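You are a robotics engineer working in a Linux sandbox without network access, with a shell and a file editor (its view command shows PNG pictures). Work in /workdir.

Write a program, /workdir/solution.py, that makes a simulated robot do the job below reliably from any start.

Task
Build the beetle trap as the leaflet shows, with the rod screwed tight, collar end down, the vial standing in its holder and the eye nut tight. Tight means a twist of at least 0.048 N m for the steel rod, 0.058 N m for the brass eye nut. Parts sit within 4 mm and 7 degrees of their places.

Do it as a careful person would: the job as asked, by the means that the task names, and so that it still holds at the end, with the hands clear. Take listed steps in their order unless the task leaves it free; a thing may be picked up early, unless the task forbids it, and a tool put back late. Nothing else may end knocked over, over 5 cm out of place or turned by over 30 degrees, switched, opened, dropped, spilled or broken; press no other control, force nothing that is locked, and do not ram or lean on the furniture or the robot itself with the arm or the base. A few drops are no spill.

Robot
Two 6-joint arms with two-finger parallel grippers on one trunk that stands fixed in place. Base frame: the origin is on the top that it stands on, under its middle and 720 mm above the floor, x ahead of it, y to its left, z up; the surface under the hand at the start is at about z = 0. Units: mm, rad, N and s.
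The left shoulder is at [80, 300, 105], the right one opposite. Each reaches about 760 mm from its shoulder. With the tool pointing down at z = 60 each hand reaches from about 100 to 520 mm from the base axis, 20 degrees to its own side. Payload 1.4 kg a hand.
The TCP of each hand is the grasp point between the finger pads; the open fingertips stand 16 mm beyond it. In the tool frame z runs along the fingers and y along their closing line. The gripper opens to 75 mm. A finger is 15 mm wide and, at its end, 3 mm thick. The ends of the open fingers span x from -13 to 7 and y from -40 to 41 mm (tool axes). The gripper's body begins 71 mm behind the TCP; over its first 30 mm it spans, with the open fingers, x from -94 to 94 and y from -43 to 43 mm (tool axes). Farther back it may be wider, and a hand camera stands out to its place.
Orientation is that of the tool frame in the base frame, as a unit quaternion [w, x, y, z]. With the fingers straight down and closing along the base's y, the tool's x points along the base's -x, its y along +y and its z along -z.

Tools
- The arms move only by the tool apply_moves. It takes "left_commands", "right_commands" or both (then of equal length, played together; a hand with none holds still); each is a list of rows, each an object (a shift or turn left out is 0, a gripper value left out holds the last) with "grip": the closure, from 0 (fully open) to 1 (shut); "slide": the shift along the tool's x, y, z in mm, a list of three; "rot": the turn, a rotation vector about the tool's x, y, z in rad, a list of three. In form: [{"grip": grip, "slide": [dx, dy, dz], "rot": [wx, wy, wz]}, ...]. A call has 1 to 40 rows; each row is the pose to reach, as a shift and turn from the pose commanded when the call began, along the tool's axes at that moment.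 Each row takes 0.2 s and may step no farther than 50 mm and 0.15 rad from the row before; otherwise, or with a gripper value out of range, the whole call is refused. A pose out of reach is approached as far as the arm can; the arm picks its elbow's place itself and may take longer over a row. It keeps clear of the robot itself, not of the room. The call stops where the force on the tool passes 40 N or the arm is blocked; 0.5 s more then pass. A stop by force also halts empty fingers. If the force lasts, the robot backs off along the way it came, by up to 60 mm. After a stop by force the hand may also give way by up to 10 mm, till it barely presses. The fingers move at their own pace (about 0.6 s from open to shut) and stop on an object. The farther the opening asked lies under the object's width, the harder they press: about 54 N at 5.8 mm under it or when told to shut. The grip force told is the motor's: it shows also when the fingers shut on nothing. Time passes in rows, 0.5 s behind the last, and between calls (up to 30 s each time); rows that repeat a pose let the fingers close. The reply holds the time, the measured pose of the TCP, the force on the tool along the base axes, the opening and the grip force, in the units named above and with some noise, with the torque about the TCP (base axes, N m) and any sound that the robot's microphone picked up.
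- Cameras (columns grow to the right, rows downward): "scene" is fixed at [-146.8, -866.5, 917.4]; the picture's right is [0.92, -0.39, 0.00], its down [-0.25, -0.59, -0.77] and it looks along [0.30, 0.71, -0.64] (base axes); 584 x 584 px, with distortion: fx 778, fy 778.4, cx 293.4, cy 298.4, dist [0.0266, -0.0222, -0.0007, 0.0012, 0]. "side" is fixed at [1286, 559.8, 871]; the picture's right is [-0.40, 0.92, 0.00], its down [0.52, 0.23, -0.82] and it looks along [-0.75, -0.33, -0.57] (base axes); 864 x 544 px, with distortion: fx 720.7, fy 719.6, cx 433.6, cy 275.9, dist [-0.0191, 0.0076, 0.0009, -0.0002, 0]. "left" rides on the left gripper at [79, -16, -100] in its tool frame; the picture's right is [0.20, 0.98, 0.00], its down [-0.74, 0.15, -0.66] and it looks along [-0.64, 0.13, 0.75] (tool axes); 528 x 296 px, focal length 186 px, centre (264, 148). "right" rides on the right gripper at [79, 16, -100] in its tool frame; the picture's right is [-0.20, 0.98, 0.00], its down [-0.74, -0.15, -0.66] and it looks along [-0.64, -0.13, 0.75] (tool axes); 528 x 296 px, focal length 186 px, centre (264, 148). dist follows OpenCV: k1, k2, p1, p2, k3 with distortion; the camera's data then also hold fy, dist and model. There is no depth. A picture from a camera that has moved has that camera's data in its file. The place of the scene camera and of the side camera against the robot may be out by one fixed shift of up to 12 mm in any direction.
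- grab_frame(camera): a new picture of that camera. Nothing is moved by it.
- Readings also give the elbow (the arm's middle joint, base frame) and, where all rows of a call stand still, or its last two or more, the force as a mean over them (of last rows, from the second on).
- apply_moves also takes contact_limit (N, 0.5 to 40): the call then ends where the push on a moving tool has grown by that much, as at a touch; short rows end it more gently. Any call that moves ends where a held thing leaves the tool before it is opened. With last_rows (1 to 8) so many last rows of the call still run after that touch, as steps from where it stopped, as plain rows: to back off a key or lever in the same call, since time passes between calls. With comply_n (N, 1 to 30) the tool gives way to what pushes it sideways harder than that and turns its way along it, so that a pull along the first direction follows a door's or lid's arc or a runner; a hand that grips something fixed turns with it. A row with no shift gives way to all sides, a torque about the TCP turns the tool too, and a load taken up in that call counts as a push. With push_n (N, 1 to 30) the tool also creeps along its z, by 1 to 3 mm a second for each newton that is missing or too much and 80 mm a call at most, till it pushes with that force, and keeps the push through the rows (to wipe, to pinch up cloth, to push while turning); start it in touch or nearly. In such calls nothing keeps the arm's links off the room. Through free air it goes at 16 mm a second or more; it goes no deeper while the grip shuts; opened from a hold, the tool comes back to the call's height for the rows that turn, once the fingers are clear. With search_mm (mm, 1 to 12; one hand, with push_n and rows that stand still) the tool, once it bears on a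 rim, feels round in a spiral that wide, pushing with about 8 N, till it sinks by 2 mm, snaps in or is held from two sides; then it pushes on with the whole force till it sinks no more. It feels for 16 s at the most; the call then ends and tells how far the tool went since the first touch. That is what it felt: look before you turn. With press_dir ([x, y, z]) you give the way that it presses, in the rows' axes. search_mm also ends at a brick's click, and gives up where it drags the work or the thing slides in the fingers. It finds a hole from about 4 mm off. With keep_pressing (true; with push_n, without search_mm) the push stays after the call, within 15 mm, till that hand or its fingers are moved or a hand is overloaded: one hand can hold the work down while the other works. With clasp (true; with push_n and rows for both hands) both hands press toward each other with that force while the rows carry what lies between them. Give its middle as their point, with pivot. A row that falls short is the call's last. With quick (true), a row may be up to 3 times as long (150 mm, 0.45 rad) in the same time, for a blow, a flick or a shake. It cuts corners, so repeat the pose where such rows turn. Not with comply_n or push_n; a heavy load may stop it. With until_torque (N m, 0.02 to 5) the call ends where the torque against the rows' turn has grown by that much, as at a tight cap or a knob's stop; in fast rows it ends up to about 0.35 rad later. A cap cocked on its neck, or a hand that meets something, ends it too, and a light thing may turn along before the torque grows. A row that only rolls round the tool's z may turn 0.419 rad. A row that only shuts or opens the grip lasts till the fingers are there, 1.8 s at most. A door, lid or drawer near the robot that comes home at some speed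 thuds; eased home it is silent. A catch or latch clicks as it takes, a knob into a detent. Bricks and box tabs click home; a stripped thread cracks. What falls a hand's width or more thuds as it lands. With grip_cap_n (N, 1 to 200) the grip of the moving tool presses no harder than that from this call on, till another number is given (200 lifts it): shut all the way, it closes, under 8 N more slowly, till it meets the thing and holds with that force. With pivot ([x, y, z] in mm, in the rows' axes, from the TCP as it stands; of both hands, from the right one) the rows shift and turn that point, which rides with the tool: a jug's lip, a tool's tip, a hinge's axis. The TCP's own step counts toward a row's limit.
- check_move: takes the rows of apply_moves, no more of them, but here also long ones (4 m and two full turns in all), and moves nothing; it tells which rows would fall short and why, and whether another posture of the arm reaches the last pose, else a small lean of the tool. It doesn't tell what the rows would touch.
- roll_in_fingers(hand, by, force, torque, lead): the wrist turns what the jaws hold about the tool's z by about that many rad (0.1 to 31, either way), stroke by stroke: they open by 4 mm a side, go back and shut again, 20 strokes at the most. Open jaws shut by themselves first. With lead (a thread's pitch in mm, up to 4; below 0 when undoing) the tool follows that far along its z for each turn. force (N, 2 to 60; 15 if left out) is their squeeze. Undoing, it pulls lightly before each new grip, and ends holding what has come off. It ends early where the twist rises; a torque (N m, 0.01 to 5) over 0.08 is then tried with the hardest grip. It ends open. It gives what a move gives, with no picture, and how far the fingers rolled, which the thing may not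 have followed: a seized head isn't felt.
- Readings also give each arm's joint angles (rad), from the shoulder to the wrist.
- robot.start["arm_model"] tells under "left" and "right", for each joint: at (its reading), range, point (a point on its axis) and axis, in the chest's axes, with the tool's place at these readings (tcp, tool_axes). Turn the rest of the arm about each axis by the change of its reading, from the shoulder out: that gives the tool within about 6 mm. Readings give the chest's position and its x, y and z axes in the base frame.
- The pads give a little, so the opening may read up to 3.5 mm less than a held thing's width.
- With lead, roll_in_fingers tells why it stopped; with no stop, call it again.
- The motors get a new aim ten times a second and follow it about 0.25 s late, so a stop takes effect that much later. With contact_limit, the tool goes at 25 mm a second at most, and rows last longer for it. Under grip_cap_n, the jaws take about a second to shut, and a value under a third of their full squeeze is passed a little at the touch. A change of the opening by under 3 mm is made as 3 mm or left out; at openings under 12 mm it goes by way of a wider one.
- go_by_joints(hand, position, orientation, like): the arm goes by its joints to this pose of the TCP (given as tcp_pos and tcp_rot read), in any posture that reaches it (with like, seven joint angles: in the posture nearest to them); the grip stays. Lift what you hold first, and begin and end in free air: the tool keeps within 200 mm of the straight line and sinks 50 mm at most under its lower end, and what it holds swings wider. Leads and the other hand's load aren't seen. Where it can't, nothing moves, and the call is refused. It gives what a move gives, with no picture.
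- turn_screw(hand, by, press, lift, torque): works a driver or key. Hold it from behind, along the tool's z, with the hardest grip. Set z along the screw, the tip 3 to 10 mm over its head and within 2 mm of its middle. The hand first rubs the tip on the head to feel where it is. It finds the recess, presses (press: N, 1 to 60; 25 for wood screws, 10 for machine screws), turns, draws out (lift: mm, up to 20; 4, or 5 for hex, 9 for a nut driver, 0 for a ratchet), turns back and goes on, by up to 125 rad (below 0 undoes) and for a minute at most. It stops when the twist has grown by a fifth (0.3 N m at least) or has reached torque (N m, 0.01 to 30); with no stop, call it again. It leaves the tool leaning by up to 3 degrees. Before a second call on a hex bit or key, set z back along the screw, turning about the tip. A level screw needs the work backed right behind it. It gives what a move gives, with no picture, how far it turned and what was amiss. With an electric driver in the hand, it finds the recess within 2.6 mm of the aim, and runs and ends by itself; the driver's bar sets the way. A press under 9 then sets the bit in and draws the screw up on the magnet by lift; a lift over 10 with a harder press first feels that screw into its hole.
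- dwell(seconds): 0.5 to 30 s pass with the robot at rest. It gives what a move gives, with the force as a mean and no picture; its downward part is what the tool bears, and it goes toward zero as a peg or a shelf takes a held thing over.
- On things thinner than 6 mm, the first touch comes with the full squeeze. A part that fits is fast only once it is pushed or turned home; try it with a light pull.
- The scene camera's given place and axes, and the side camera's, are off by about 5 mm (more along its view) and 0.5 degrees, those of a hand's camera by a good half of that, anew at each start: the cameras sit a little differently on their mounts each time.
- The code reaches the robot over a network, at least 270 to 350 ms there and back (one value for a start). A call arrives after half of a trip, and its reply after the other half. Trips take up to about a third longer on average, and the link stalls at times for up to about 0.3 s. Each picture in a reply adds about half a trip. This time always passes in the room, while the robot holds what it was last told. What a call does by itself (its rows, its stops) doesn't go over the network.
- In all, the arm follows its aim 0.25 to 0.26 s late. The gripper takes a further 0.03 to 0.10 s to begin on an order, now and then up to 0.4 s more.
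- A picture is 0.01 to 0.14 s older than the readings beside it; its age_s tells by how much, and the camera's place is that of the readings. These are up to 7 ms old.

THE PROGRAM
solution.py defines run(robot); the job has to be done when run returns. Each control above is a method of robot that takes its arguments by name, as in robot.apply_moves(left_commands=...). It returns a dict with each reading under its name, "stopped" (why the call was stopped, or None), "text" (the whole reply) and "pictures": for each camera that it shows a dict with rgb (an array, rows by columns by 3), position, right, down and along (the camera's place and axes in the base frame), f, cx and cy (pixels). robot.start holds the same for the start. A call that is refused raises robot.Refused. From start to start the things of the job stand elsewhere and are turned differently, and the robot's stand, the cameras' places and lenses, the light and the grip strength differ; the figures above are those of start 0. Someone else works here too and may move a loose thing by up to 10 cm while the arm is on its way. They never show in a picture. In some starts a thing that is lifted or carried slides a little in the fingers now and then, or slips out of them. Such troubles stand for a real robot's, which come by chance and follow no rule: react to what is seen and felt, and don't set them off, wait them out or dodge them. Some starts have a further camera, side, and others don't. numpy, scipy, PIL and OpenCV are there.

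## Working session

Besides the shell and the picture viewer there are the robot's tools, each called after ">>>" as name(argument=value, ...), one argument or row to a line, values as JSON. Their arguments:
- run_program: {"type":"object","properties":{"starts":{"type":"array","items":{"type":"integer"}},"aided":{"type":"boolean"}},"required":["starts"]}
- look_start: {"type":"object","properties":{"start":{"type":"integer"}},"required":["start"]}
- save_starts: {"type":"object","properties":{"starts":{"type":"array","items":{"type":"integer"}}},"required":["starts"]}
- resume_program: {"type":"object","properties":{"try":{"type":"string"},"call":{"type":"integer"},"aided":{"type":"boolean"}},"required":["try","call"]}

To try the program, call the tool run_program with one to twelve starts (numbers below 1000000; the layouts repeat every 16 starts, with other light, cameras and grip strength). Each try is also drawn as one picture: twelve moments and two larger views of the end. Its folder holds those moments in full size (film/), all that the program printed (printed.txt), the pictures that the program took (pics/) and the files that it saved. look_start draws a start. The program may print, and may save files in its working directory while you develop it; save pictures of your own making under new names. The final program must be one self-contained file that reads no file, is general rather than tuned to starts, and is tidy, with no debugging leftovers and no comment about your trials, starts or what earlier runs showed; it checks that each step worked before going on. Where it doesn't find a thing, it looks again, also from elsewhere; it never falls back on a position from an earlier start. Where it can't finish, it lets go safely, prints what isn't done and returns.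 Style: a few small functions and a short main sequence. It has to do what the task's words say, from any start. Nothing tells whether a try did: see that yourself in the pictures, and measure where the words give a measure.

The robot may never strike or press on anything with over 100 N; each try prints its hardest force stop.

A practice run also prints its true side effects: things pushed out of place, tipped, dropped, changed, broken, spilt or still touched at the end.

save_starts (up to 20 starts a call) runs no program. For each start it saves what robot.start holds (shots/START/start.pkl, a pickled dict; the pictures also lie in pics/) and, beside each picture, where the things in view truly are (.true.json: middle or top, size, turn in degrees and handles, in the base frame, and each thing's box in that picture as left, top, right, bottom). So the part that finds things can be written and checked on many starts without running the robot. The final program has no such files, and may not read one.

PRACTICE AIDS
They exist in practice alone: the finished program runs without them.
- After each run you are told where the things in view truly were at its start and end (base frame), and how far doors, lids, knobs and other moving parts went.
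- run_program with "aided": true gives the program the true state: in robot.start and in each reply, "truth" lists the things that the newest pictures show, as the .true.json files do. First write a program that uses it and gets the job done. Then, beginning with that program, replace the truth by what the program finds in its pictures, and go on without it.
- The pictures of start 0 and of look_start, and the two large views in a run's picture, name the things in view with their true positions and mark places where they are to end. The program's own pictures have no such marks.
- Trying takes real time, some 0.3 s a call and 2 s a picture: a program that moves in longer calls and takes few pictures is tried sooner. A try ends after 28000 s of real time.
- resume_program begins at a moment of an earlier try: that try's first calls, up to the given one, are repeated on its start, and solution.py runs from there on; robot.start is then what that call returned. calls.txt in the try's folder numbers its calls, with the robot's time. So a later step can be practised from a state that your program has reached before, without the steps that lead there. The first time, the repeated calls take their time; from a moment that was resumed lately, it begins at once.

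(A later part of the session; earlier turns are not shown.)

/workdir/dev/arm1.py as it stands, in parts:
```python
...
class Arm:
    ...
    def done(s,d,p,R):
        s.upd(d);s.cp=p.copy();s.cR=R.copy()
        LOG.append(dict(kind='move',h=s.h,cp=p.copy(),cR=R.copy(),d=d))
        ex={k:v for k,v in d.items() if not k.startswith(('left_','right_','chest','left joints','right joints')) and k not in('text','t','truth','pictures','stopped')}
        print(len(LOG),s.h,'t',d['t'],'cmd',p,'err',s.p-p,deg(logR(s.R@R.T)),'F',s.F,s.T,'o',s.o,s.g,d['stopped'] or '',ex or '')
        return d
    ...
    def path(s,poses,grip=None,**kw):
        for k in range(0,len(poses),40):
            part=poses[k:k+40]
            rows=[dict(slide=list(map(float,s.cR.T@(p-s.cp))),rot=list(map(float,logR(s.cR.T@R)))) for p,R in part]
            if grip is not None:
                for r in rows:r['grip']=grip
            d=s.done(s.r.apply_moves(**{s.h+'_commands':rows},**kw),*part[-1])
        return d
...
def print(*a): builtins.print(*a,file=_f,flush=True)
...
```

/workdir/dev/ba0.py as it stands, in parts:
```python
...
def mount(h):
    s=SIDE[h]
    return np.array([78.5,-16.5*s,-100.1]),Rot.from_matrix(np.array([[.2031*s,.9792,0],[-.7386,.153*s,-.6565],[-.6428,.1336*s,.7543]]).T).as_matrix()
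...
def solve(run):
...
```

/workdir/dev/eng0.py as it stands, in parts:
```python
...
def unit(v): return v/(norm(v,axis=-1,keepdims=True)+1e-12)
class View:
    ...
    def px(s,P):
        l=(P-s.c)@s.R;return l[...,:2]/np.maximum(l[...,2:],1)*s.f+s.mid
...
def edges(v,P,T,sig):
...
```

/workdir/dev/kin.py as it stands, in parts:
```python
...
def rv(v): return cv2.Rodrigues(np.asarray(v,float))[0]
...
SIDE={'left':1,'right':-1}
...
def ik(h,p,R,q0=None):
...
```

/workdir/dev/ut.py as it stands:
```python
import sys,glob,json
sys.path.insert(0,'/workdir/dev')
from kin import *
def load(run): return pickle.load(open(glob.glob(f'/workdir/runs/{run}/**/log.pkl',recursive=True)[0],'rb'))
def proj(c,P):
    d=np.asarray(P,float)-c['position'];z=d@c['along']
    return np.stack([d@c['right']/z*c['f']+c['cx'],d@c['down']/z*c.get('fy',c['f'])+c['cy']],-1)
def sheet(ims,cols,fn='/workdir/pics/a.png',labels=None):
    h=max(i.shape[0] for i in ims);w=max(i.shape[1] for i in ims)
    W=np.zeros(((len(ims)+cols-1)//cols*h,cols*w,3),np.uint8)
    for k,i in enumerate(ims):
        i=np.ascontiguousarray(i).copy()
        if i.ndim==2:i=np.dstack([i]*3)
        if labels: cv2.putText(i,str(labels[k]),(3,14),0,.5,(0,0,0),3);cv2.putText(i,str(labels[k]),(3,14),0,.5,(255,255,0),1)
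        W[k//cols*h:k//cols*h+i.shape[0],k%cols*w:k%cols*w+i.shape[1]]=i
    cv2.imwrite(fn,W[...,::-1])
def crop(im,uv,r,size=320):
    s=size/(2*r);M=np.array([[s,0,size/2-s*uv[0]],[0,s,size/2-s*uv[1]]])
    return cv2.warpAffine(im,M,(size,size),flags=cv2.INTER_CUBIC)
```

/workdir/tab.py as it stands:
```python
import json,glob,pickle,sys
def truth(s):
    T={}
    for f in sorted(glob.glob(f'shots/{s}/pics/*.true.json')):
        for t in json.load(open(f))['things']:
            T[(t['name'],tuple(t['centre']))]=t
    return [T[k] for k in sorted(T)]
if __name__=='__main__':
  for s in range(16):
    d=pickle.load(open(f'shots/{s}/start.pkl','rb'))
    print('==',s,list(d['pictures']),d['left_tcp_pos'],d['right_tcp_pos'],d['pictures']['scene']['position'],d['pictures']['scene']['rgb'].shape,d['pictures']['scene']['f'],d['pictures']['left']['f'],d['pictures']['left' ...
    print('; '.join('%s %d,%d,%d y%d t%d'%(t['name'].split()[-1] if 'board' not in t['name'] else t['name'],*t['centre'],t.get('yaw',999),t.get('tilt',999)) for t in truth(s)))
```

```bash
cd /workdir; cat > /tmp/a.py <<'E'
from ba0 import *
L=load('005_start14');E=[e for e in L if e['kind']=='pic' and e['h']=='right' and e['tag'] not in('grip','')]
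g0=cv2.cvtColor(E[0]['c']['rgb'],cv2.COLOR_RGB2GRAY)
m=np.zeros_like(g0);m[5:100]=255;m[5:290,5:90]=255
p0=cv2.goodFeaturesToTrack(g0,300,.02,5,mask=m)
def ray(p): r=np.c_[(p[:,0]-[263.5,147.5])/187,np.ones(len(p))];return r/norm(r,axis=1)[:,None]
def RR(e): c=e['c'];return np.c_[c['right'],c['down'],c['along']]
q0=ik('right',E[0]['cp'],E[0]['cR'])[0];t,Q=mount('right')
for e in E:
    p1,st,_=cv2.calcOpticalFlowPyrLK(g0,cv2.cvtColor(e['c']['rgb'],cv2.COLOR_RGB2GRAY),p0,None,winSize=(13,13))
    a=ray(p0)@RR(E[0]).T;b=ray(p1)@RR(e).T;c0=E[0]['c']['position']
    dist=np.where(a[:,2]<-.3,-c0[2]/a[:,2],2000);a=c0+a*dist[:,None]-e['c']['position'];a/=norm(a,axis=1)[:,None];w=np.ones(len(a))
    for it in range(6):
        r=Rot.align_vectors(a,b,w)[0];w=1/(1+(norm(r.apply(b)-a,axis=1)/.001)**2)
    R=RR(e)@Q.T;p=e['c']['position']-R@t
    print(e['tag'].ljust(14),'cmd-q',(1000*(q0-e['q'])).round(0),'err',e['p']-e['cp'],'pic-tcp',p-e['p'],'true-read mrad',1000*r.as_rotvec())
sheet([cv2.resize(e['c']['rgb'][::-1,::-1],None,fx=1.5,fy=1.5,interpolation=2) for e in L if e['kind']=='pic' and e['tag']=='other'],2)
E
./py /tmp/a.py; grep -v pic runs/005_start14/out.txt | tail -42 | head -36| cut -c1-100
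```

```text
other          cmd-q [  0.  -2.  13. -19.  -2.  -2.] err [-2.  -1.2  2.2] pic-tcp [ 0.    0.05 -1.91] true-read mrad [ 0. -0. -0.]
all1           cmd-q [-2. -6.  3. -5. -7.  0.] err [-1.3  1.  -1.2] pic-tcp [-0.35  0.48 -1.86] true-read mrad [1.37 2.63 5.19]
all-1          cmd-q [ 5.  8. -4.  9.  3.  7.] err [ 2.7 -1.6  3.2] pic-tcp [-0.56  0.18 -1.54] true-read mrad [-1.2  -1.97 -2.62]
all1           cmd-q [ 2.  3. -8. -6. -5. -2.] err [-2.1 -2.1 -1.6] pic-tcp [-0.48  0.49 -1.62] true-read mrad [0.45 2.2  3.93]
all-1          cmd-q [-4.  7. -1.  8.  9.  0.] err [-0.1  0.5  3.4] pic-tcp [-0.28  0.19 -1.54] true-read mrad [-0.4  -1.44 -1.51]
j01            cmd-q [ 0.  0. -1. -1.  2.  3.] err [ 0.1 -0.5 -0.1] pic-tcp [-0.38  0.15 -1.16] true-read mrad [0.43 0.95 3.67]
j0-1           cmd-q [ 2. -4.  8. -5. -4.  0.] err [0.4 0.2 1.4] pic-tcp [-0.31  0.26 -1.51] true-read mrad [ 0.15 -0.74 -1.01]
j11            cmd-q [ 2. -4.  1. -3. -2.  0.] err [ 0.2 -0.3 -0.8] pic-tcp [-0.42  0.33 -1.41] true-read mrad [-0.05  0.71  0.98]
j1-1           cmd-q [  0.  10. -15.   9.   0.   2.] err [-0.9 -0.8  0.2] pic-tcp [-0.63  0.35 -1.68] true-read mrad [-0.7   0.34 -0.76]
j21            cmd-q [ 2.  5. -8. -3. -2.  2.] err [-1.3 -1.8 -1.1] pic-tcp [-0.1   0.44 -1.57] true-read mrad [-0.63  0.55  1.17]
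j2-1           cmd-q [ 2.  0.  6. -1. -2.  0.] err [0.4 0.3 2. ] pic-tcp [-0.34  0.33 -1.46] true-read mrad [0.54 0.57 1.9 ]
j31            cmd-q [ 3. -2. -2. -1. -4.  3.] err [ 0.8 -0.6 -1.5] pic-tcp [-0.48  0.47 -1.64] true-read mrad [-0.22  0.66  1.69]
j3-1           cmd-q [ 2. -9.  8.  2. -4.  3.] err [ 1.9  2.1 -0.1] pic-tcp [-0.69  0.18 -1.59] true-read mrad [ 0.19 -0.21 -0.11]
j41            cmd-q [ 2.  1. -2. -1. -7.  0.] err [-0.9 -0.6 -0.5] pic-tcp [-0.24  0.31 -1.4 ] true-read mrad [0.54 1.8  2.49]
j4-1           cmd-q [  0.   3. -11.   6.  10.   2.] err [ 1.1 -1.5 -1.2] pic-tcp [-0.26  0.34 -1.55] true-read mrad [-0.87 -0.18 -0.82]
j51            cmd-q [ 2.  1. -1.  1. -2. -2.] err [ 0.3 -0.2  0.4] pic-tcp [-0.37  0.11 -1.39] true-read mrad [0.74 0.12 1.46]
j5-1           cmd-q [ 0. -4.  3. -1.  0.  7.] err [ 0.8  0.1 -0.6] pic-tcp [-0.4   0.45 -1.63] true-read mrad [-0.86 -0.2   1.32]
dither0.012,1  cmd-q [ 0. -7.  8. -3.  0.  2.] err [0.9 1.2 0.1] pic-tcp [-0.28 -0.15 -1.48] true-read mrad [0.22 0.38 1.9 ]
dither0.012,2  cmd-q [ 0.  0. -2.  2.  0.  0.] err [ 0.   0.5 -0.1] pic-tcp [-0.51  0.16 -1.26] true-read mrad [-0.08  0.58  1.  ]
dither0.02,1   cmd-q [ 2. -4.  6. -3. -2.  2.] err [0.7 0.1 0.8] pic-tcp [-0.32  0.64 -1.53] true-read mrad [-0.02  0.36  1.26]
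dither-0.02,1  cmd-q [  5.   0. -11.   4.  -5.   2.] err [ 0.7 -0.9 -3. ] pic-tcp [-0.31  0.31 -1.52] true-read mrad [-0.99  1.19  1.84]
dwell          cmd-q [ 0. -4. -1. -3. -4. -2.] err [-0.6  0.6 -2. ] pic-tcp [-0.26  0.4  -1.69] true-read mrad [-0.46  0.89  2.11]
69 right t 89.2 cmd [310.  -0. 270.] err [ 0.7 -0.9 -3. ] [-0.2   0.4   0.02] F [1.6 1.8 1.6] [ 0.  
71 right t 90.7 cmd [311.   0. 270.] err [ 0.2 -1.3 -3.1] [-0.11  0.48  0.01] F [-4.4 -3.2 -4.6] [-0
72 right t 91.7 cmd [312.   0. 270.] err [ 0.1 -0.6  0.2] [ 0.23  0.08 -0.03] F [1.  3.5 2.3] [-0.05
73 right t 92.7 cmd [313.   0. 270.] err [-1.  -0.5  0.1] [ 0.14  0.03 -0.06] F [-1.4 -0.4 -1. ] [ 0
74 right t 93.8 cmd [314.   0. 270.] err [-0.8 -0.2 -0.2] [ 0.15  0.08 -0.21] F [-1.9 -1.5 -1.9] [ 0
75 right t 94.8 cmd [315.   0. 270.] err [-1.2 -0.7 -0.2] [ 0.15  0.08 -0.21] F [-1.9 -3.2 -4.2] [ 0
76 right t 95.8 cmd [316.   0. 270.] err [-2.  -0.2 -0.7] [ 0.11  0.18 -0.19] F [-2.1 -2.  -2.8] [-0
77 right t 96.8 cmd [315.   0. 270.] err [-1.5  0.  -0.6] [ 0.02  0.02 -0.14] F [-0.2 -0.5 -1.7] [-0
78 right t 97.8 cmd [314.   0. 270.] err [-0.3 -0.1 -0.6] [ 0.07  0.17 -0.09] F [-0.6 -1.1 -1.5] [0.
79 right t 98.8 cmd [313.   0. 270.] err [ 0.2  0.3 -0.5] [0.06 0.12 0.05] F [-0.3 -1.2 -0.9] [ 0.01
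80 right t 99.8 cmd [312.   0. 270.] err [ 1.2  0.3 -0.4] [0.06 0.12 0.05] F [-0.9 -0.1 -1.3] [ 0.02
81 right t 100.9 cmd [311.   0. 270.] err [ 1.6  0.7 -0.6] [0.1  0.02 0.03] F [ 0.   0.4 -0.5] [ 0.0
82 right t 101.9 cmd [310.   0. 270.] err [ 1.4  0.3 -1.9] [-0.1   0.2  -0.01] F [3.1 1.8 2.8] [0.  
83 right t 102.9 cmd [310.   1. 270.] err [ 1.3 -0.4 -2.1] [-0.12  0.15  0.13] F [-0.4 -0.9 -1.1] [-
84 right t 103.9 cmd [310.   2. 270.] err [ 1.  -1.2 -2.1] [-0.07  0.3   0.18] F [ 0.5 -0.2  0.3] [-
85 right t 104.9 cmd [310.   3. 270.] err [ 0.6 -0.8  0.4] [0.18 0.01 0.21] F [3.2 4.2 4.2] [-0.07  
86 right t 106.0 cmd [310.   4. 270.] err [ 0.3 -1.   0.1] [0.18 0.01 0.21] F [-1.  -3.3 -2.8] [ 0.0
87 right t 107.0 cmd [310.   5. 270.] err [-0.1 -1.6  0.1] [0.23 0.16 0.26] F [-0.9 -1.2 -2.1] [0.02
88 right t 108.0 cmd [310.   6. 270.] err [ 0.2 -0.7  0.1] [0.23 0.16 0.26] F [-4.1 -7.1 -9.3] [ 0.1
89 right t 109.1 cmd [310.   5. 270.] err [0.2 0.1 0.3] [0.23 0.16 0.26] F [-1.2 -1.7 -1.5] [ 0.04 -
90 right t 110.1 cmd [310.   4. 270.] err [0.6 0.8 0.3] [0.22 0.19 0.22] F [-0.2 -0.2 -0.5] [0.05 0.
91 right t 111.1 cmd [310.   3. 270.] err [-0.1  1.2 -1.6] [0.04 0.23 0.3 ] F [4.9 6.4 7.1] [-0.06  
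92 right t 112.2 cmd [310.   2. 270.] err [ 0.2  1.3 -2.1] [-0.13  0.43  0.15] F [0.4 1.2 1.9] [0.01
93 right t 113.2 cmd [310.   1. 270.] err [ 0.4  2.1 -2.1] [-0.13  0.43  0.15] F [ 0.7  0.8 -0.3] [-
94 right t 114.2 cmd [310.   0. 270.] err [ 0.   1.7 -1.2] [0.11 0.26 0.1 ] F [2.8 2.5 2.9] [-0.01  
95 right t 115.3 cmd [310.   0. 271.] err [-0.1  1.4 -1.7] [-0.05  0.35  0.04] F [-1.3 -1.6 -4.2] [ 
96 right t 116.3 cmd [310.   0. 272.] err [-0.5  1.2 -2.7] [-0.09  0.33  0.13] F [ 0.4 -0.7 -0.9] [-
97 right t 117.3 cmd [310.   0. 273.] err [-0.6  1.1 -1.6] [0.11 0.26 0.1 ] F [-0.6 -0.6 -1. ] [ 0.0
98 right t 118.4 cmd [310.   0. 274.] err [-0.1  1.   0.5] [0.3  0.11 0.1 ] F [-4.9 -5.1 -8.7] [ 0.0
99 right t 119.4 cmd [310.   0. 275.] err [-0.6  0.6  1. ] [0.3  0.11 0.1 ] F [-3.4 -3.5 -6.6] [ 0.0
100 right t 120.4 cmd [310.   0. 276.] err [-0.6  0.7  0.9] [ 0.36 -0.02  0.13] F [-1.6 -2.3 -2.4] [
101 right t 121.4 cmd [310.   0. 275.] err [-0.2  0.4  1.9] [ 0.38  0.03 -0.01] F [2.1 2.5 3.8] [-0.
102 right t 122.6 cmd [310.   0. 274.] err [-0.1 -0.3 -0.2] [-0.01  0.25  0.02] F [0.9 2.2 2.9] [-0.
103 right t 123.6 cmd [310.   0. 273.] err [-0.1 -0.3  0.7] [-0.01  0.25  0.02] F [0.7 1.8 0.6] [-0.
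104 right t 124.7 cmd [310.   0. 272.] err [-0.1  0.6 -0.8] [ 0.03  0.26 -0.08] F [1.6 1.4 1.7] [-0.
105 right t 125.7 cmd [310.   0. 271.] err [-0.8  1.  -1.3] [-0.15  0.3   0.  ] F [3.5 3.1 4.8] [-0.
```

View /workdir/pics/a.png

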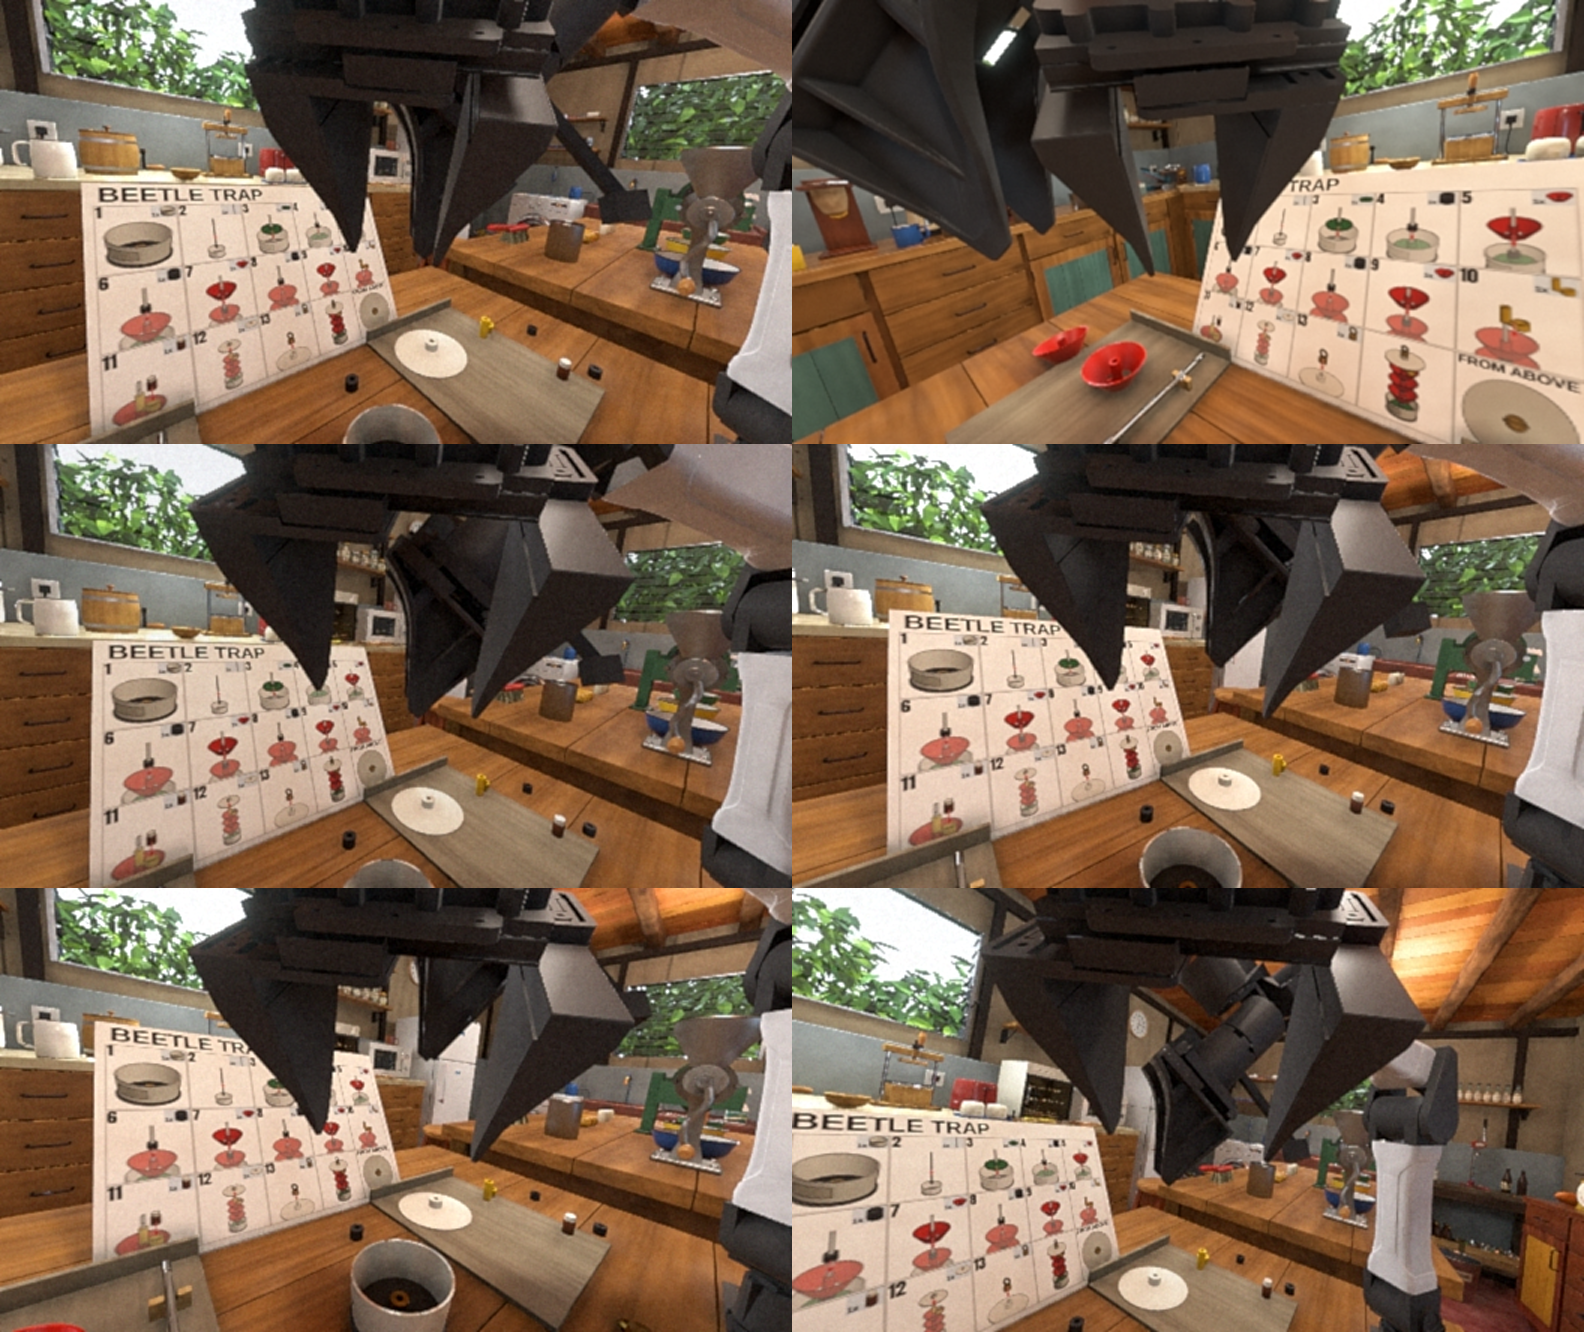

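```bash
cd /workdir; cat > /tmp/a.py <<'E'
from ut import *
L=load('005_start14');E=[e for e in L if e['kind']=='pic' and e['tag']=='grip']
print([(e['h'],e['o']) for e in E])
ims=[]
def big(im,x0,y0,w,h,s):
    im=(255*(im/255.)**.55).astype('u1');im=cv2.resize(im[y0:y0+h,x0:x0+w],None,fx=s,fy=s,interpolation=2)
    for x in range(x0,x0+w,20):
        cv2.putText(im,str(x),(int((x-x0+.5)*s),10),0,.35,(0,255,255))
        for y in range(y0,y0+h,20): cv2.circle(im,(int((x-x0+.5)*s),int((y-y0+.5)*s)),1,(0,255,255),-1)
    for y in range(y0+20,y0+h,20): cv2.putText(im,str(y),(0,int((y-y0+.5)*s)),0,.35,(0,255,255))
    return im
for k in (5,7): ims.append(big(E[k]['c']['rgb'],120,80,320,216,3))
O=[e for e in L if e['kind']=='pic' and e['tag']=='other']
ims.append(big(O[1]['c']['rgb'],320,100,208,196,3))
ims.append(big(O[2]['c']['rgb'],80,100,220,160,4))
sheet(ims,2)
E
./py /tmp/a.py
```

```text
[('right', 75.0), ('right', 55.9), ('right', 37.9), ('right', 19.1), ('right', 0.0), ('left', 75.0), ('left', 55.9), ('left', 37.9), ('left', 19.1), ('left', 0.0)]
```

View /workdir/pics/a.png

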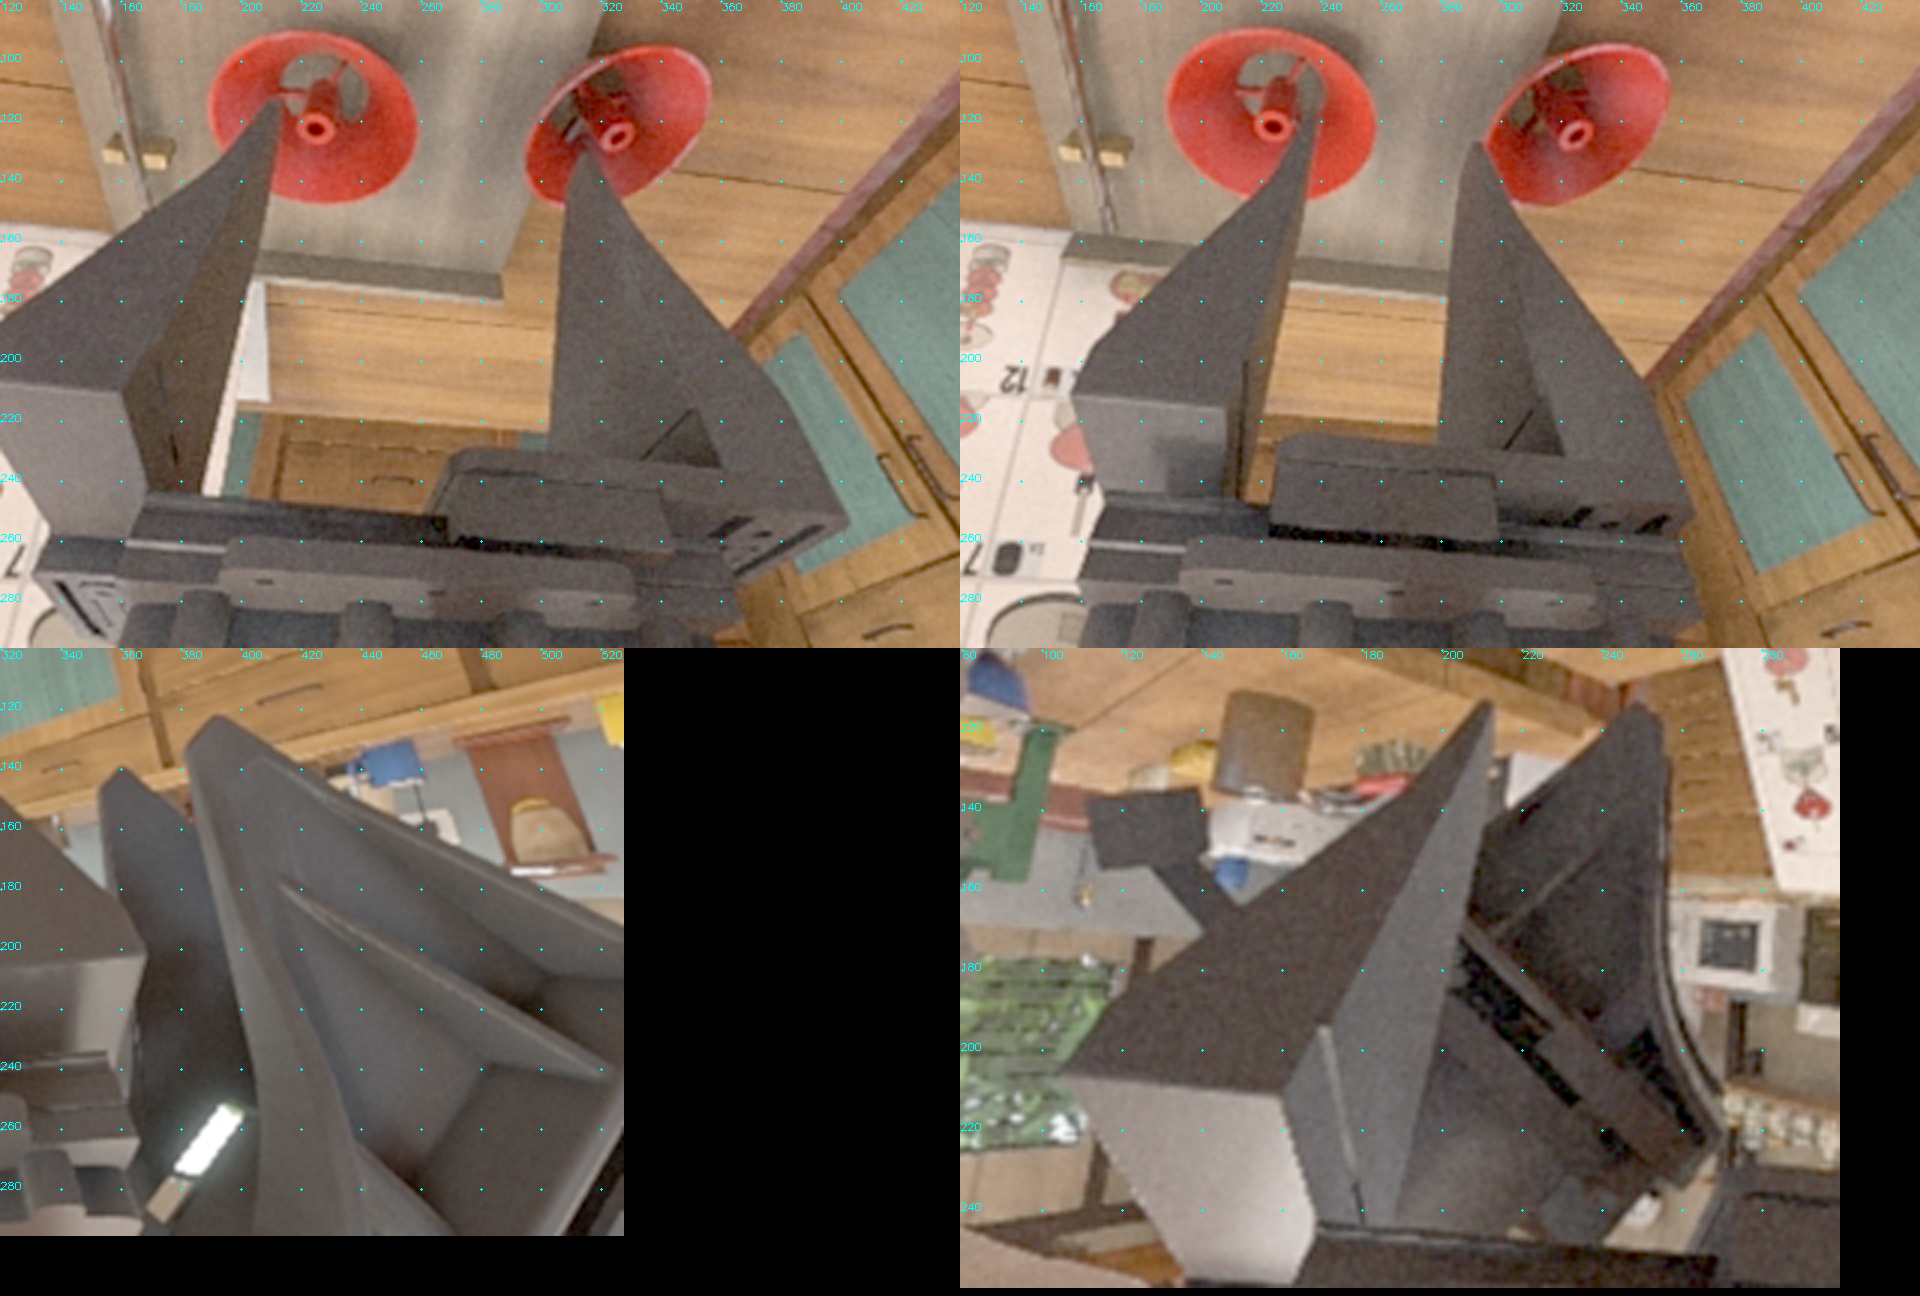

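```bash
cd /workdir; cat > /tmp/fing.py <<'E'
from eng0 import *
from ba0 import mount
t,Q=mount('left')
def bp(u,v,y): d=Q@[(u-263.5)/186.4,(v-147.5)/186.4,1];return t+d*(y-t[1])/d[1]
for p in [(313,129),(308.5,143),(306,180),(303,228),(351,216),(360,235)]: print(p,bp(*p,37.5))
G=[]
for run in ('004_start0','004_start12','004_start13','005_start14'):
    L=load(run)
    for h in SIDE:
        E=[e for e in L if e['kind']=='pic' and e['h']==h]
        G.append((h,[(e['c']['rgb'],e['o']) for e in [e for e in E if e['tag']=='grip']+E[:5]]))
for s in range(1,12):
    d=pickle.load(open(f'shots/{s}/start.pkl','rb'))
    for h in SIDE: G.append((h,[(d['pictures'][h]['rgb'],75)]))
# outer front edge (3 pts), inner back edge (3 pts), tip
a=np.array([5,2.5,11, -2,10,-15, -9,20,-42,   -6,0,10, -32,0,-8,  -65,0,-35.])
a0=a.copy();pri=np.array([.1,.1,100]*3+[.1,1,100]*3)
def pts(a,o):
    V=a.reshape(-1,3);P=[];T=[]
    for s in (1,-1):
        W=(V+[0,o/2,0])*[1,s,1]
        for i,j,n in ((0,1,12),(1,2,12),(3,4,12),(4,5,10)):
            P.append(W[i]+(W[j]-W[i])*(np.arange(n)[:,None]+.5)/n);T.append(np.tile(unit(W[j]-W[i]),(n,1)))
    return np.concatenate(P),np.concatenate(T)
def near(u,v,x=None,z=None): d=Q@[(u-263.5)/186.4,(v-147.5)/186.4,1];return d
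def tri(p,q):
    d1,d2=near(*p),near(*q)*[1,-1,1];t2=t*[1,-1,1];k=np.linalg.lstsq(np.c_[d1,-d2],t2-t,rcond=None)[0];return t+d1*k[0]-[0,37.5,0]
print(tri((316,129),(210,111.5)),tri((380,210),(110,196)))
M=np.zeros((len(G),6))
for it,sig in enumerate([8,6,5,4,3,2,2,1.5,1,1,1,.8,.8]):
    n=len(a);H=np.diag(np.r_[pri,np.tile([1/2**2]*3+[1/.003**2]*3,len(G))*sig**2]);g=-H@np.r_[a-a0,M.ravel()]
    for k,(h,ims) in enumerate(G):
        t,Q=mount(h)
        for im,o in ims:
            v=View(im,t+M[k,:3],rv(M[k,3:])@Q,187.);P,T=pts(a,o)
            uv,nn,d,w,J=edges(v,P,T,sig)
            inner=np.tile(np.arange(46)>=24,2);s=np.repeat([1,-1],46)
            w=w*~(inner&((s*(P[:,1]-t[1])<8)|(o<30)))
            A=np.zeros((len(P),len(g)));A[:,:n]=np.stack([((pts(a+e,o)[0]-P)*J).sum(1) for e in np.eye(n)],1)
            A[:,n+6*k:n+6*k+6]=-np.c_[J,np.cross(P-v.c,J)]
            H+=A.T@(A*w[:,None]);g+=A.T@(w*d)
    x=np.linalg.solve(H,g);a+=x[:n];M+=x[n:].reshape(-1,6)
print(a.reshape(-1,3));print(np.c_[M[:8,:3],deg(M[:8,3:])]);print(M.std(0)*[1,1,1,57,57,57])
out=[]
for k in (0,1,6,7,10,11):
    h,ims=G[k];t,Q=mount(h);im,o=ims[0];v=View(im,t+M[k,:3],rv(M[k,3:])@Q,187.)
    b=crop((255*(im/255.)**.6).astype('u1'),(264,190),110,550)
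    for q in (v.px(pts(a,o)[0])-(264,190))*2.5+275: cv2.circle(b,(int(q[0]*8),int(q[1]*8)),10,(0,255,255),-1,cv2.LINE_AA,3)
    for q in (v.px(np.array([[0,s*o/2,z] for s in(1,-1) for z in (0,16)]))-(264,190))*2.5+275: cv2.circle(b,(int(q[0]*8),int(q[1]*8)),14,(0,255,0),-1,cv2.LINE_AA,3)
    out.append(b[:450])
sheet(out,3)
E
./py /tmp/fing.py
```

```text
(313, 129) [ 4.9  37.5  16.87]
(308.5, 143) [-6.44 37.5  13.47]
(306, 180) [-23.65  37.5   -9.99]
(303, 228) [-43.38  37.5  -37.66]
(351, 216) [ 10.4   37.5  -57.44]
(360, 235) [ 11.45  37.5  -66.28]
[ 5.03  2.51 17.4 ] [ -1.06  29.02 -44.45]
[[  5.7    2.17  11.  ]
 [  4.93   7.83 -14.97]
 [-36.63  39.14 -41.93]
 [ -9.19  -0.3   10.  ]
 [-24.86   0.23  -7.99]
 [-49.68   2.09 -35.01]]
[[-0.78  1.91 -1.81 -0.03 -0.14 -0.1 ]
 [ 0.56 -4.46  1.51  0.05  0.18 -0.16]
 [-4.17  3.22  0.56  0.04 -0.04 -0.02]
 [ 2.22 -1.35  3.22  0.02  0.16 -0.15]
 [-0.51 -1.12 -1.49 -0.04 -0.08 -0.03]
 [ 2.08  1.78 -2.43 -0.11 -0.08  0.08]
 [-0.19  0.02 -0.87  0.12  0.06 -0.08]
 [-3.84  0.79 -2.51 -0.09 -0.05 -0.03]]
[2.26 1.86 2.92 0.05 0.07 0.06]
```

View /workdir/pics/a.png

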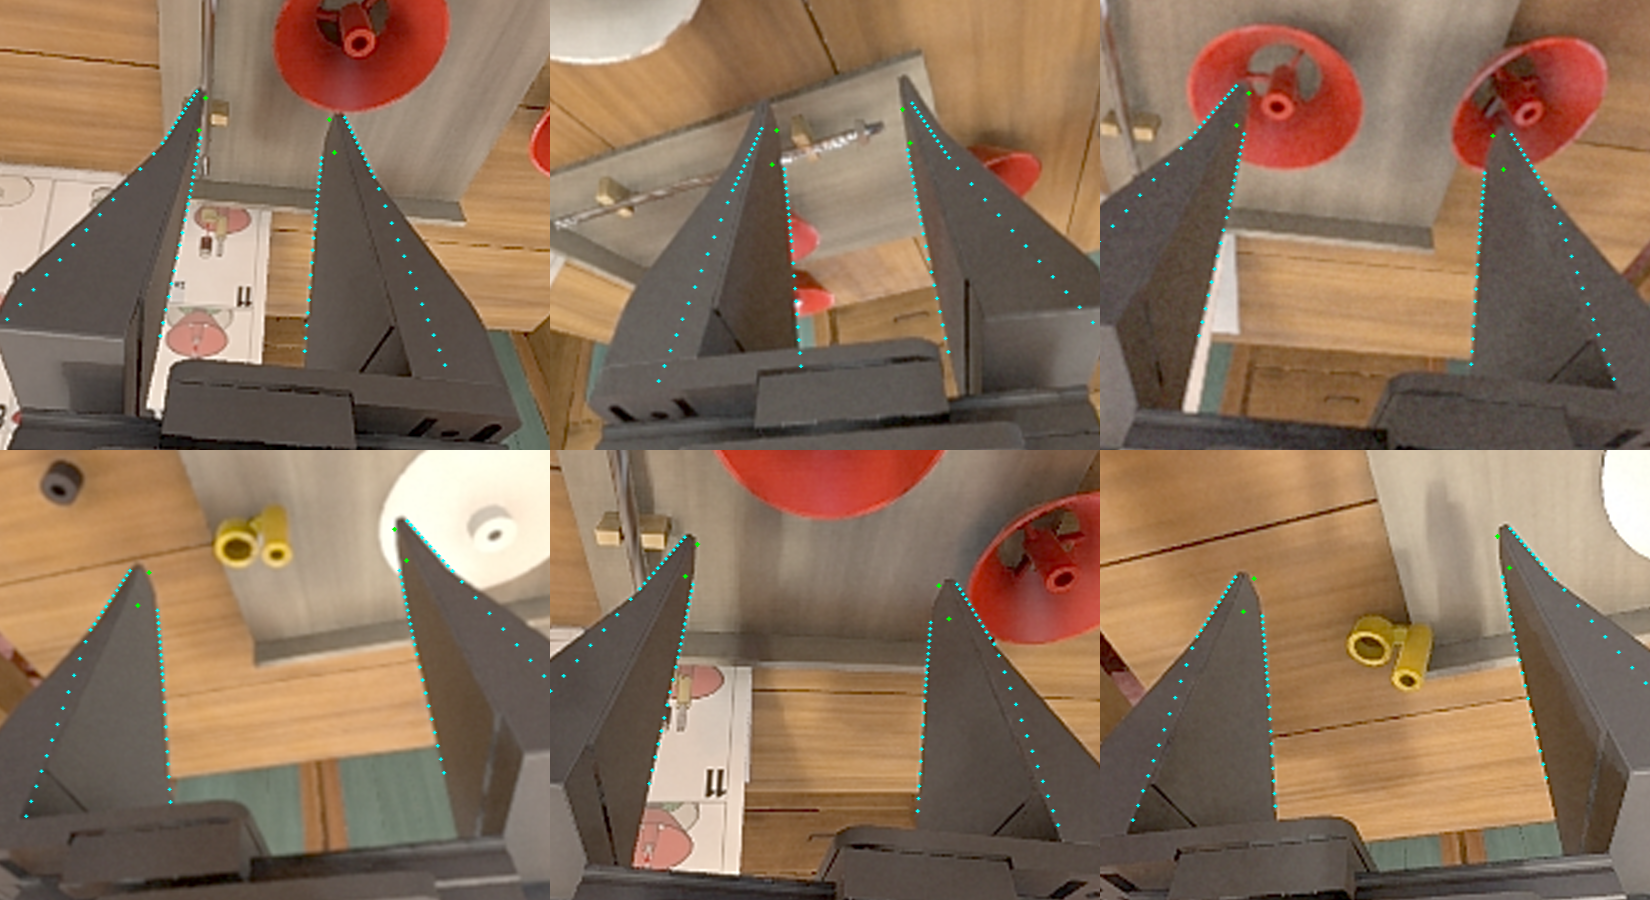

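```bash
cd /workdir; ./py - <<'E'
s=open('/tmp/fing.py').read()
s=s.replace("[5,2.5,11, -2,10,-15, -9,20,-42,   -6,0,10, -32,0,-8,  -65,0,-35.]","[5.5,2.2,11, 6.5,7.5,-15, 9,23,-48,   -9,0,10, -25,0,-8,  -48,0,-35., 4.5,1.2,16.5,-5,0,14.]")
s=s.replace("[.1,1,100]*3)","[.1,100,100]*3+[100,100,.1]*2)").replace("(4,5,10))","(4,5,10),(6,7,5))").replace("np.arange(46)","np.arange(51)").replace("[8,6,5,4,","[6,5,4,")
s=s.replace("print(p,bp(*p,37.5))","pass")
open('/tmp/fing.py','w').write(s)
E
./py /tmp/fing.py
```

```text
[ 5.03  2.51 17.4 ] [ -1.06  29.02 -44.45]Traceback (most recent call last):
  File "/tmp/fing.py", line 38, in <module>
    w=w*~(inner&((s*(P[:,1]-t[1])<8)|(o<30)))
                  ~^^~~~~~~~~~~~~
ValueError: operands could not be broadcast together with shapes (92,) (102,) 
```

View /workdir/pics/a.png

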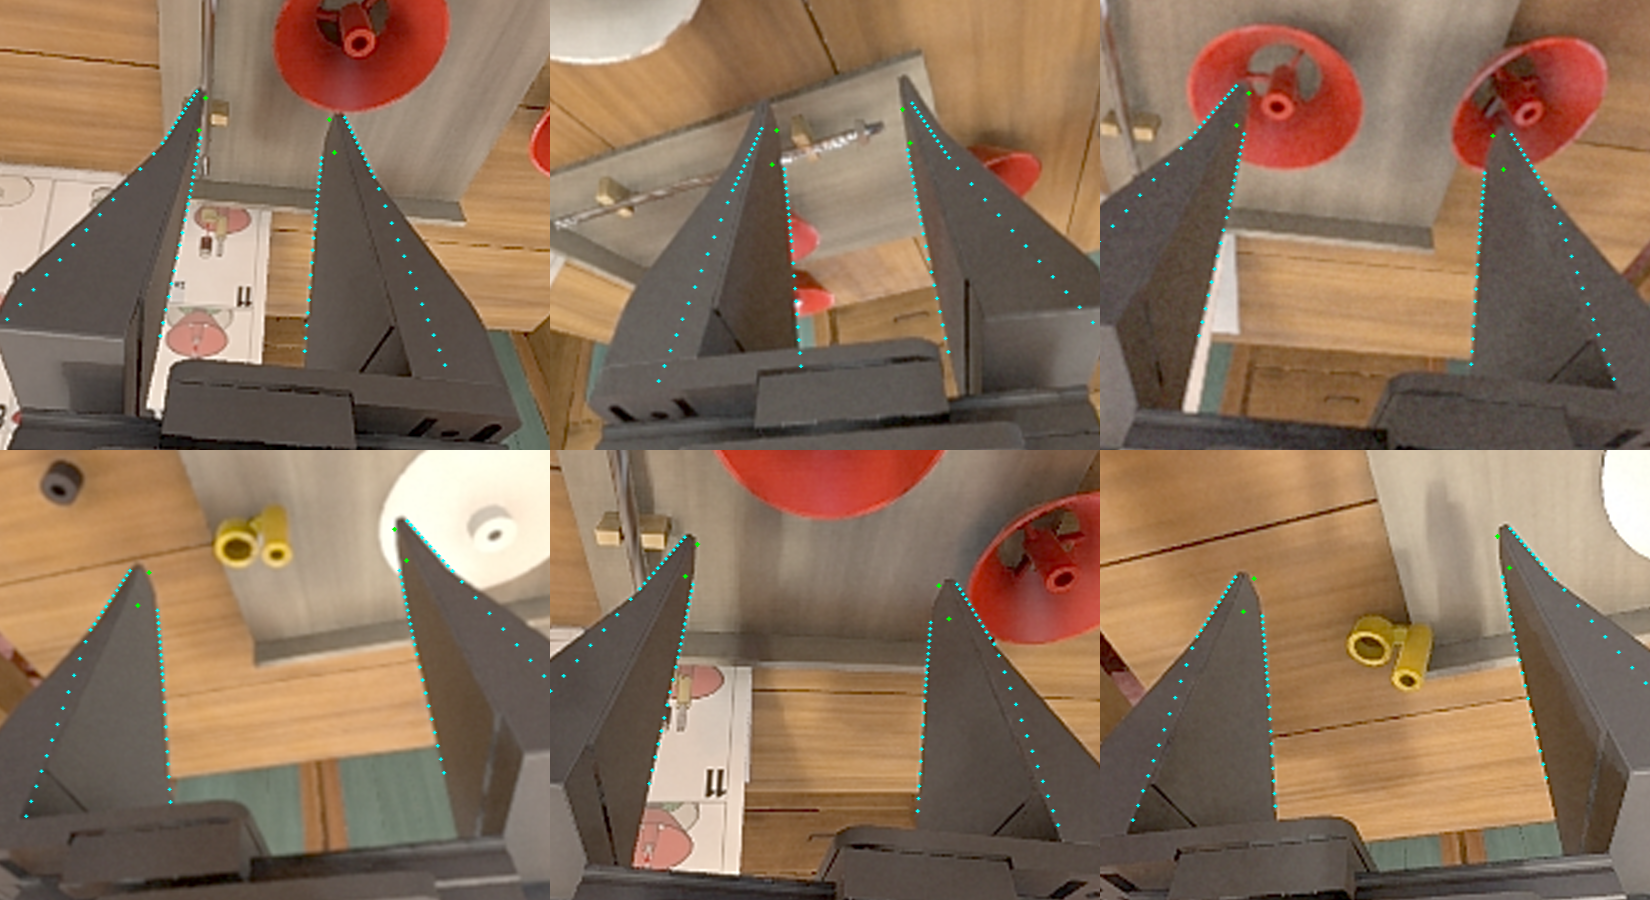

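```bash
cd /workdir; sed -i 's/np.repeat(\[1,-1\],46)/np.repeat([1,-1],51)/; s/for k in (0,1,6,7,10,11)/for k in (1,6,7)/' /tmp/fing.py; ./py /tmp/fing.py
```

```text
[ 5.03  2.51 17.4 ] [ -1.06  29.02 -44.45]
[[  5.52   2.38  11.  ]
 [  6.1    6.75 -14.95]
 [  6.71  20.05 -48.  ]
 [ -9.74  -0.18  10.  ]
 [-24.53   0.12  -7.98]
 [-44.14   0.7  -34.99]
 [  4.52   1.07  16.12]
 [ -4.98  -0.13  14.14]]
[[-0.8   1.78 -1.13 -0.09 -0.2  -0.17]
 [-2.66 -4.07 -2.92  0.04 -0.45  0.07]
 [-4.38  3.41  0.4   0.17  0.06 -0.07]
 [-4.61 -2.53  2.41  0.11 -0.11  0.15]
 [-0.56 -0.99 -1.15  0.15 -0.13 -0.19]
 [ 1.72  1.31 -2.49 -0.34  0.06  0.1 ]
 [-0.53  0.74 -1.43  0.38  0.23  0.03]
 [-4.24  0.07 -2.88 -0.38  0.15 -0.1 ]]
[2.6  1.96 2.79 0.17 0.12 0.13]
```

>>> save_starts(
  starts=[16,17,18,19,21,22,25,900001],
)

```text
shots/16: start.pkl, pics/000_scene.true.json, pics/000_right.true.json, pics/000_left.true.json, pics/000_side.true.json
shots/17: start.pkl, pics/000_scene.true.json, pics/000_right.true.json, pics/000_left.true.json, pics/000_side.true.json
shots/18: start.pkl, pics/000_scene.true.json, pics/000_right.true.json, pics/000_left.true.json, pics/000_side.true.json
shots/19: start.pkl, pics/000_scene.true.json, pics/000_right.true.json, pics/000_left.true.json, pics/000_side.true.json
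shots/21: start.pkl, pics/000_scene.true.json, pics/000_right.true.json, pics/000_left.true.json, pics/000_side.true.json
shots/22: start.pkl, pics/000_scene.true.json, pics/000_right.true.json, pics/000_left.true.json, pics/000_side.true.json
shots/25: start.pkl, pics/000_scene.true.json, pics/000_right.true.json, pics/000_left.true.json, pics/000_side.true.json
shots/900001: start.pkl, pics/000_scene.true.json, pics/000_right.true.json, pics/000_left.true.json, pics/000_side.true.json
```

```bash
cd /workdir; cat > /tmp/a.py <<'E'
import sys;sys.path.insert(0,'.')
from tab import *
for s in [16,17,18,19,21,22,25,900001]:
    d=pickle.load(open(f'shots/{s}/start.pkl','rb'))
    a={(t['name'],tuple(t['centre'])) for t in truth(s)};b={(t['name'],tuple(t['centre'])) for t in truth(s%16)}
    print(s,list(d['pictures']),d['left_tcp_pos'],d['right_tcp_pos'],d['pictures']['scene']['position'],a-b)
E
./py /tmp/a.py
```

```text
16 ['scene', 'right', 'left', 'side'] [397.8, 296.4, 112.0] [398.5, -297.0, 118.9] [-104.8   13.9 1431.7] set()
17 ['scene', 'right', 'left', 'side'] [398.1, 296.2, 112.2] [399.0, -296.6, 118.7] [  48.2  164.1 1150.1] set()
18 ['scene', 'right', 'left', 'side'] [395.7, 297.0, 110.9] [400.0, -296.7, 116.3] [-213.6 -634.6 1168.9] set()
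19 ['scene', 'right', 'left', 'side'] [396.9, 296.0, 112.7] [398.3, -296.8, 119.0] [-183.7 -964.6  372.1] set()
21 ['scene', 'right', 'left', 'side'] [392.8, 296.4, 113.2] [398.7, -296.7, 119.1] [961.  286.5 704.1] set()
22 ['scene', 'right', 'left', 'side'] [396.7, 296.3, 112.4] [399.3, -296.1, 119.0] [-483.  -878.6  896.4] set()
25 ['scene', 'right', 'left', 'side'] [399.0, 295.9, 111.5] [187.4, -630.3, 117.8] [  908.7 -1256.5   457.5] set()
900001 ['scene', 'right', 'left', 'side'] [398.4, 295.8, 112.0] [399.1, -296.7, 119.0] [ 972.5 -334.6  765.6] set()
```

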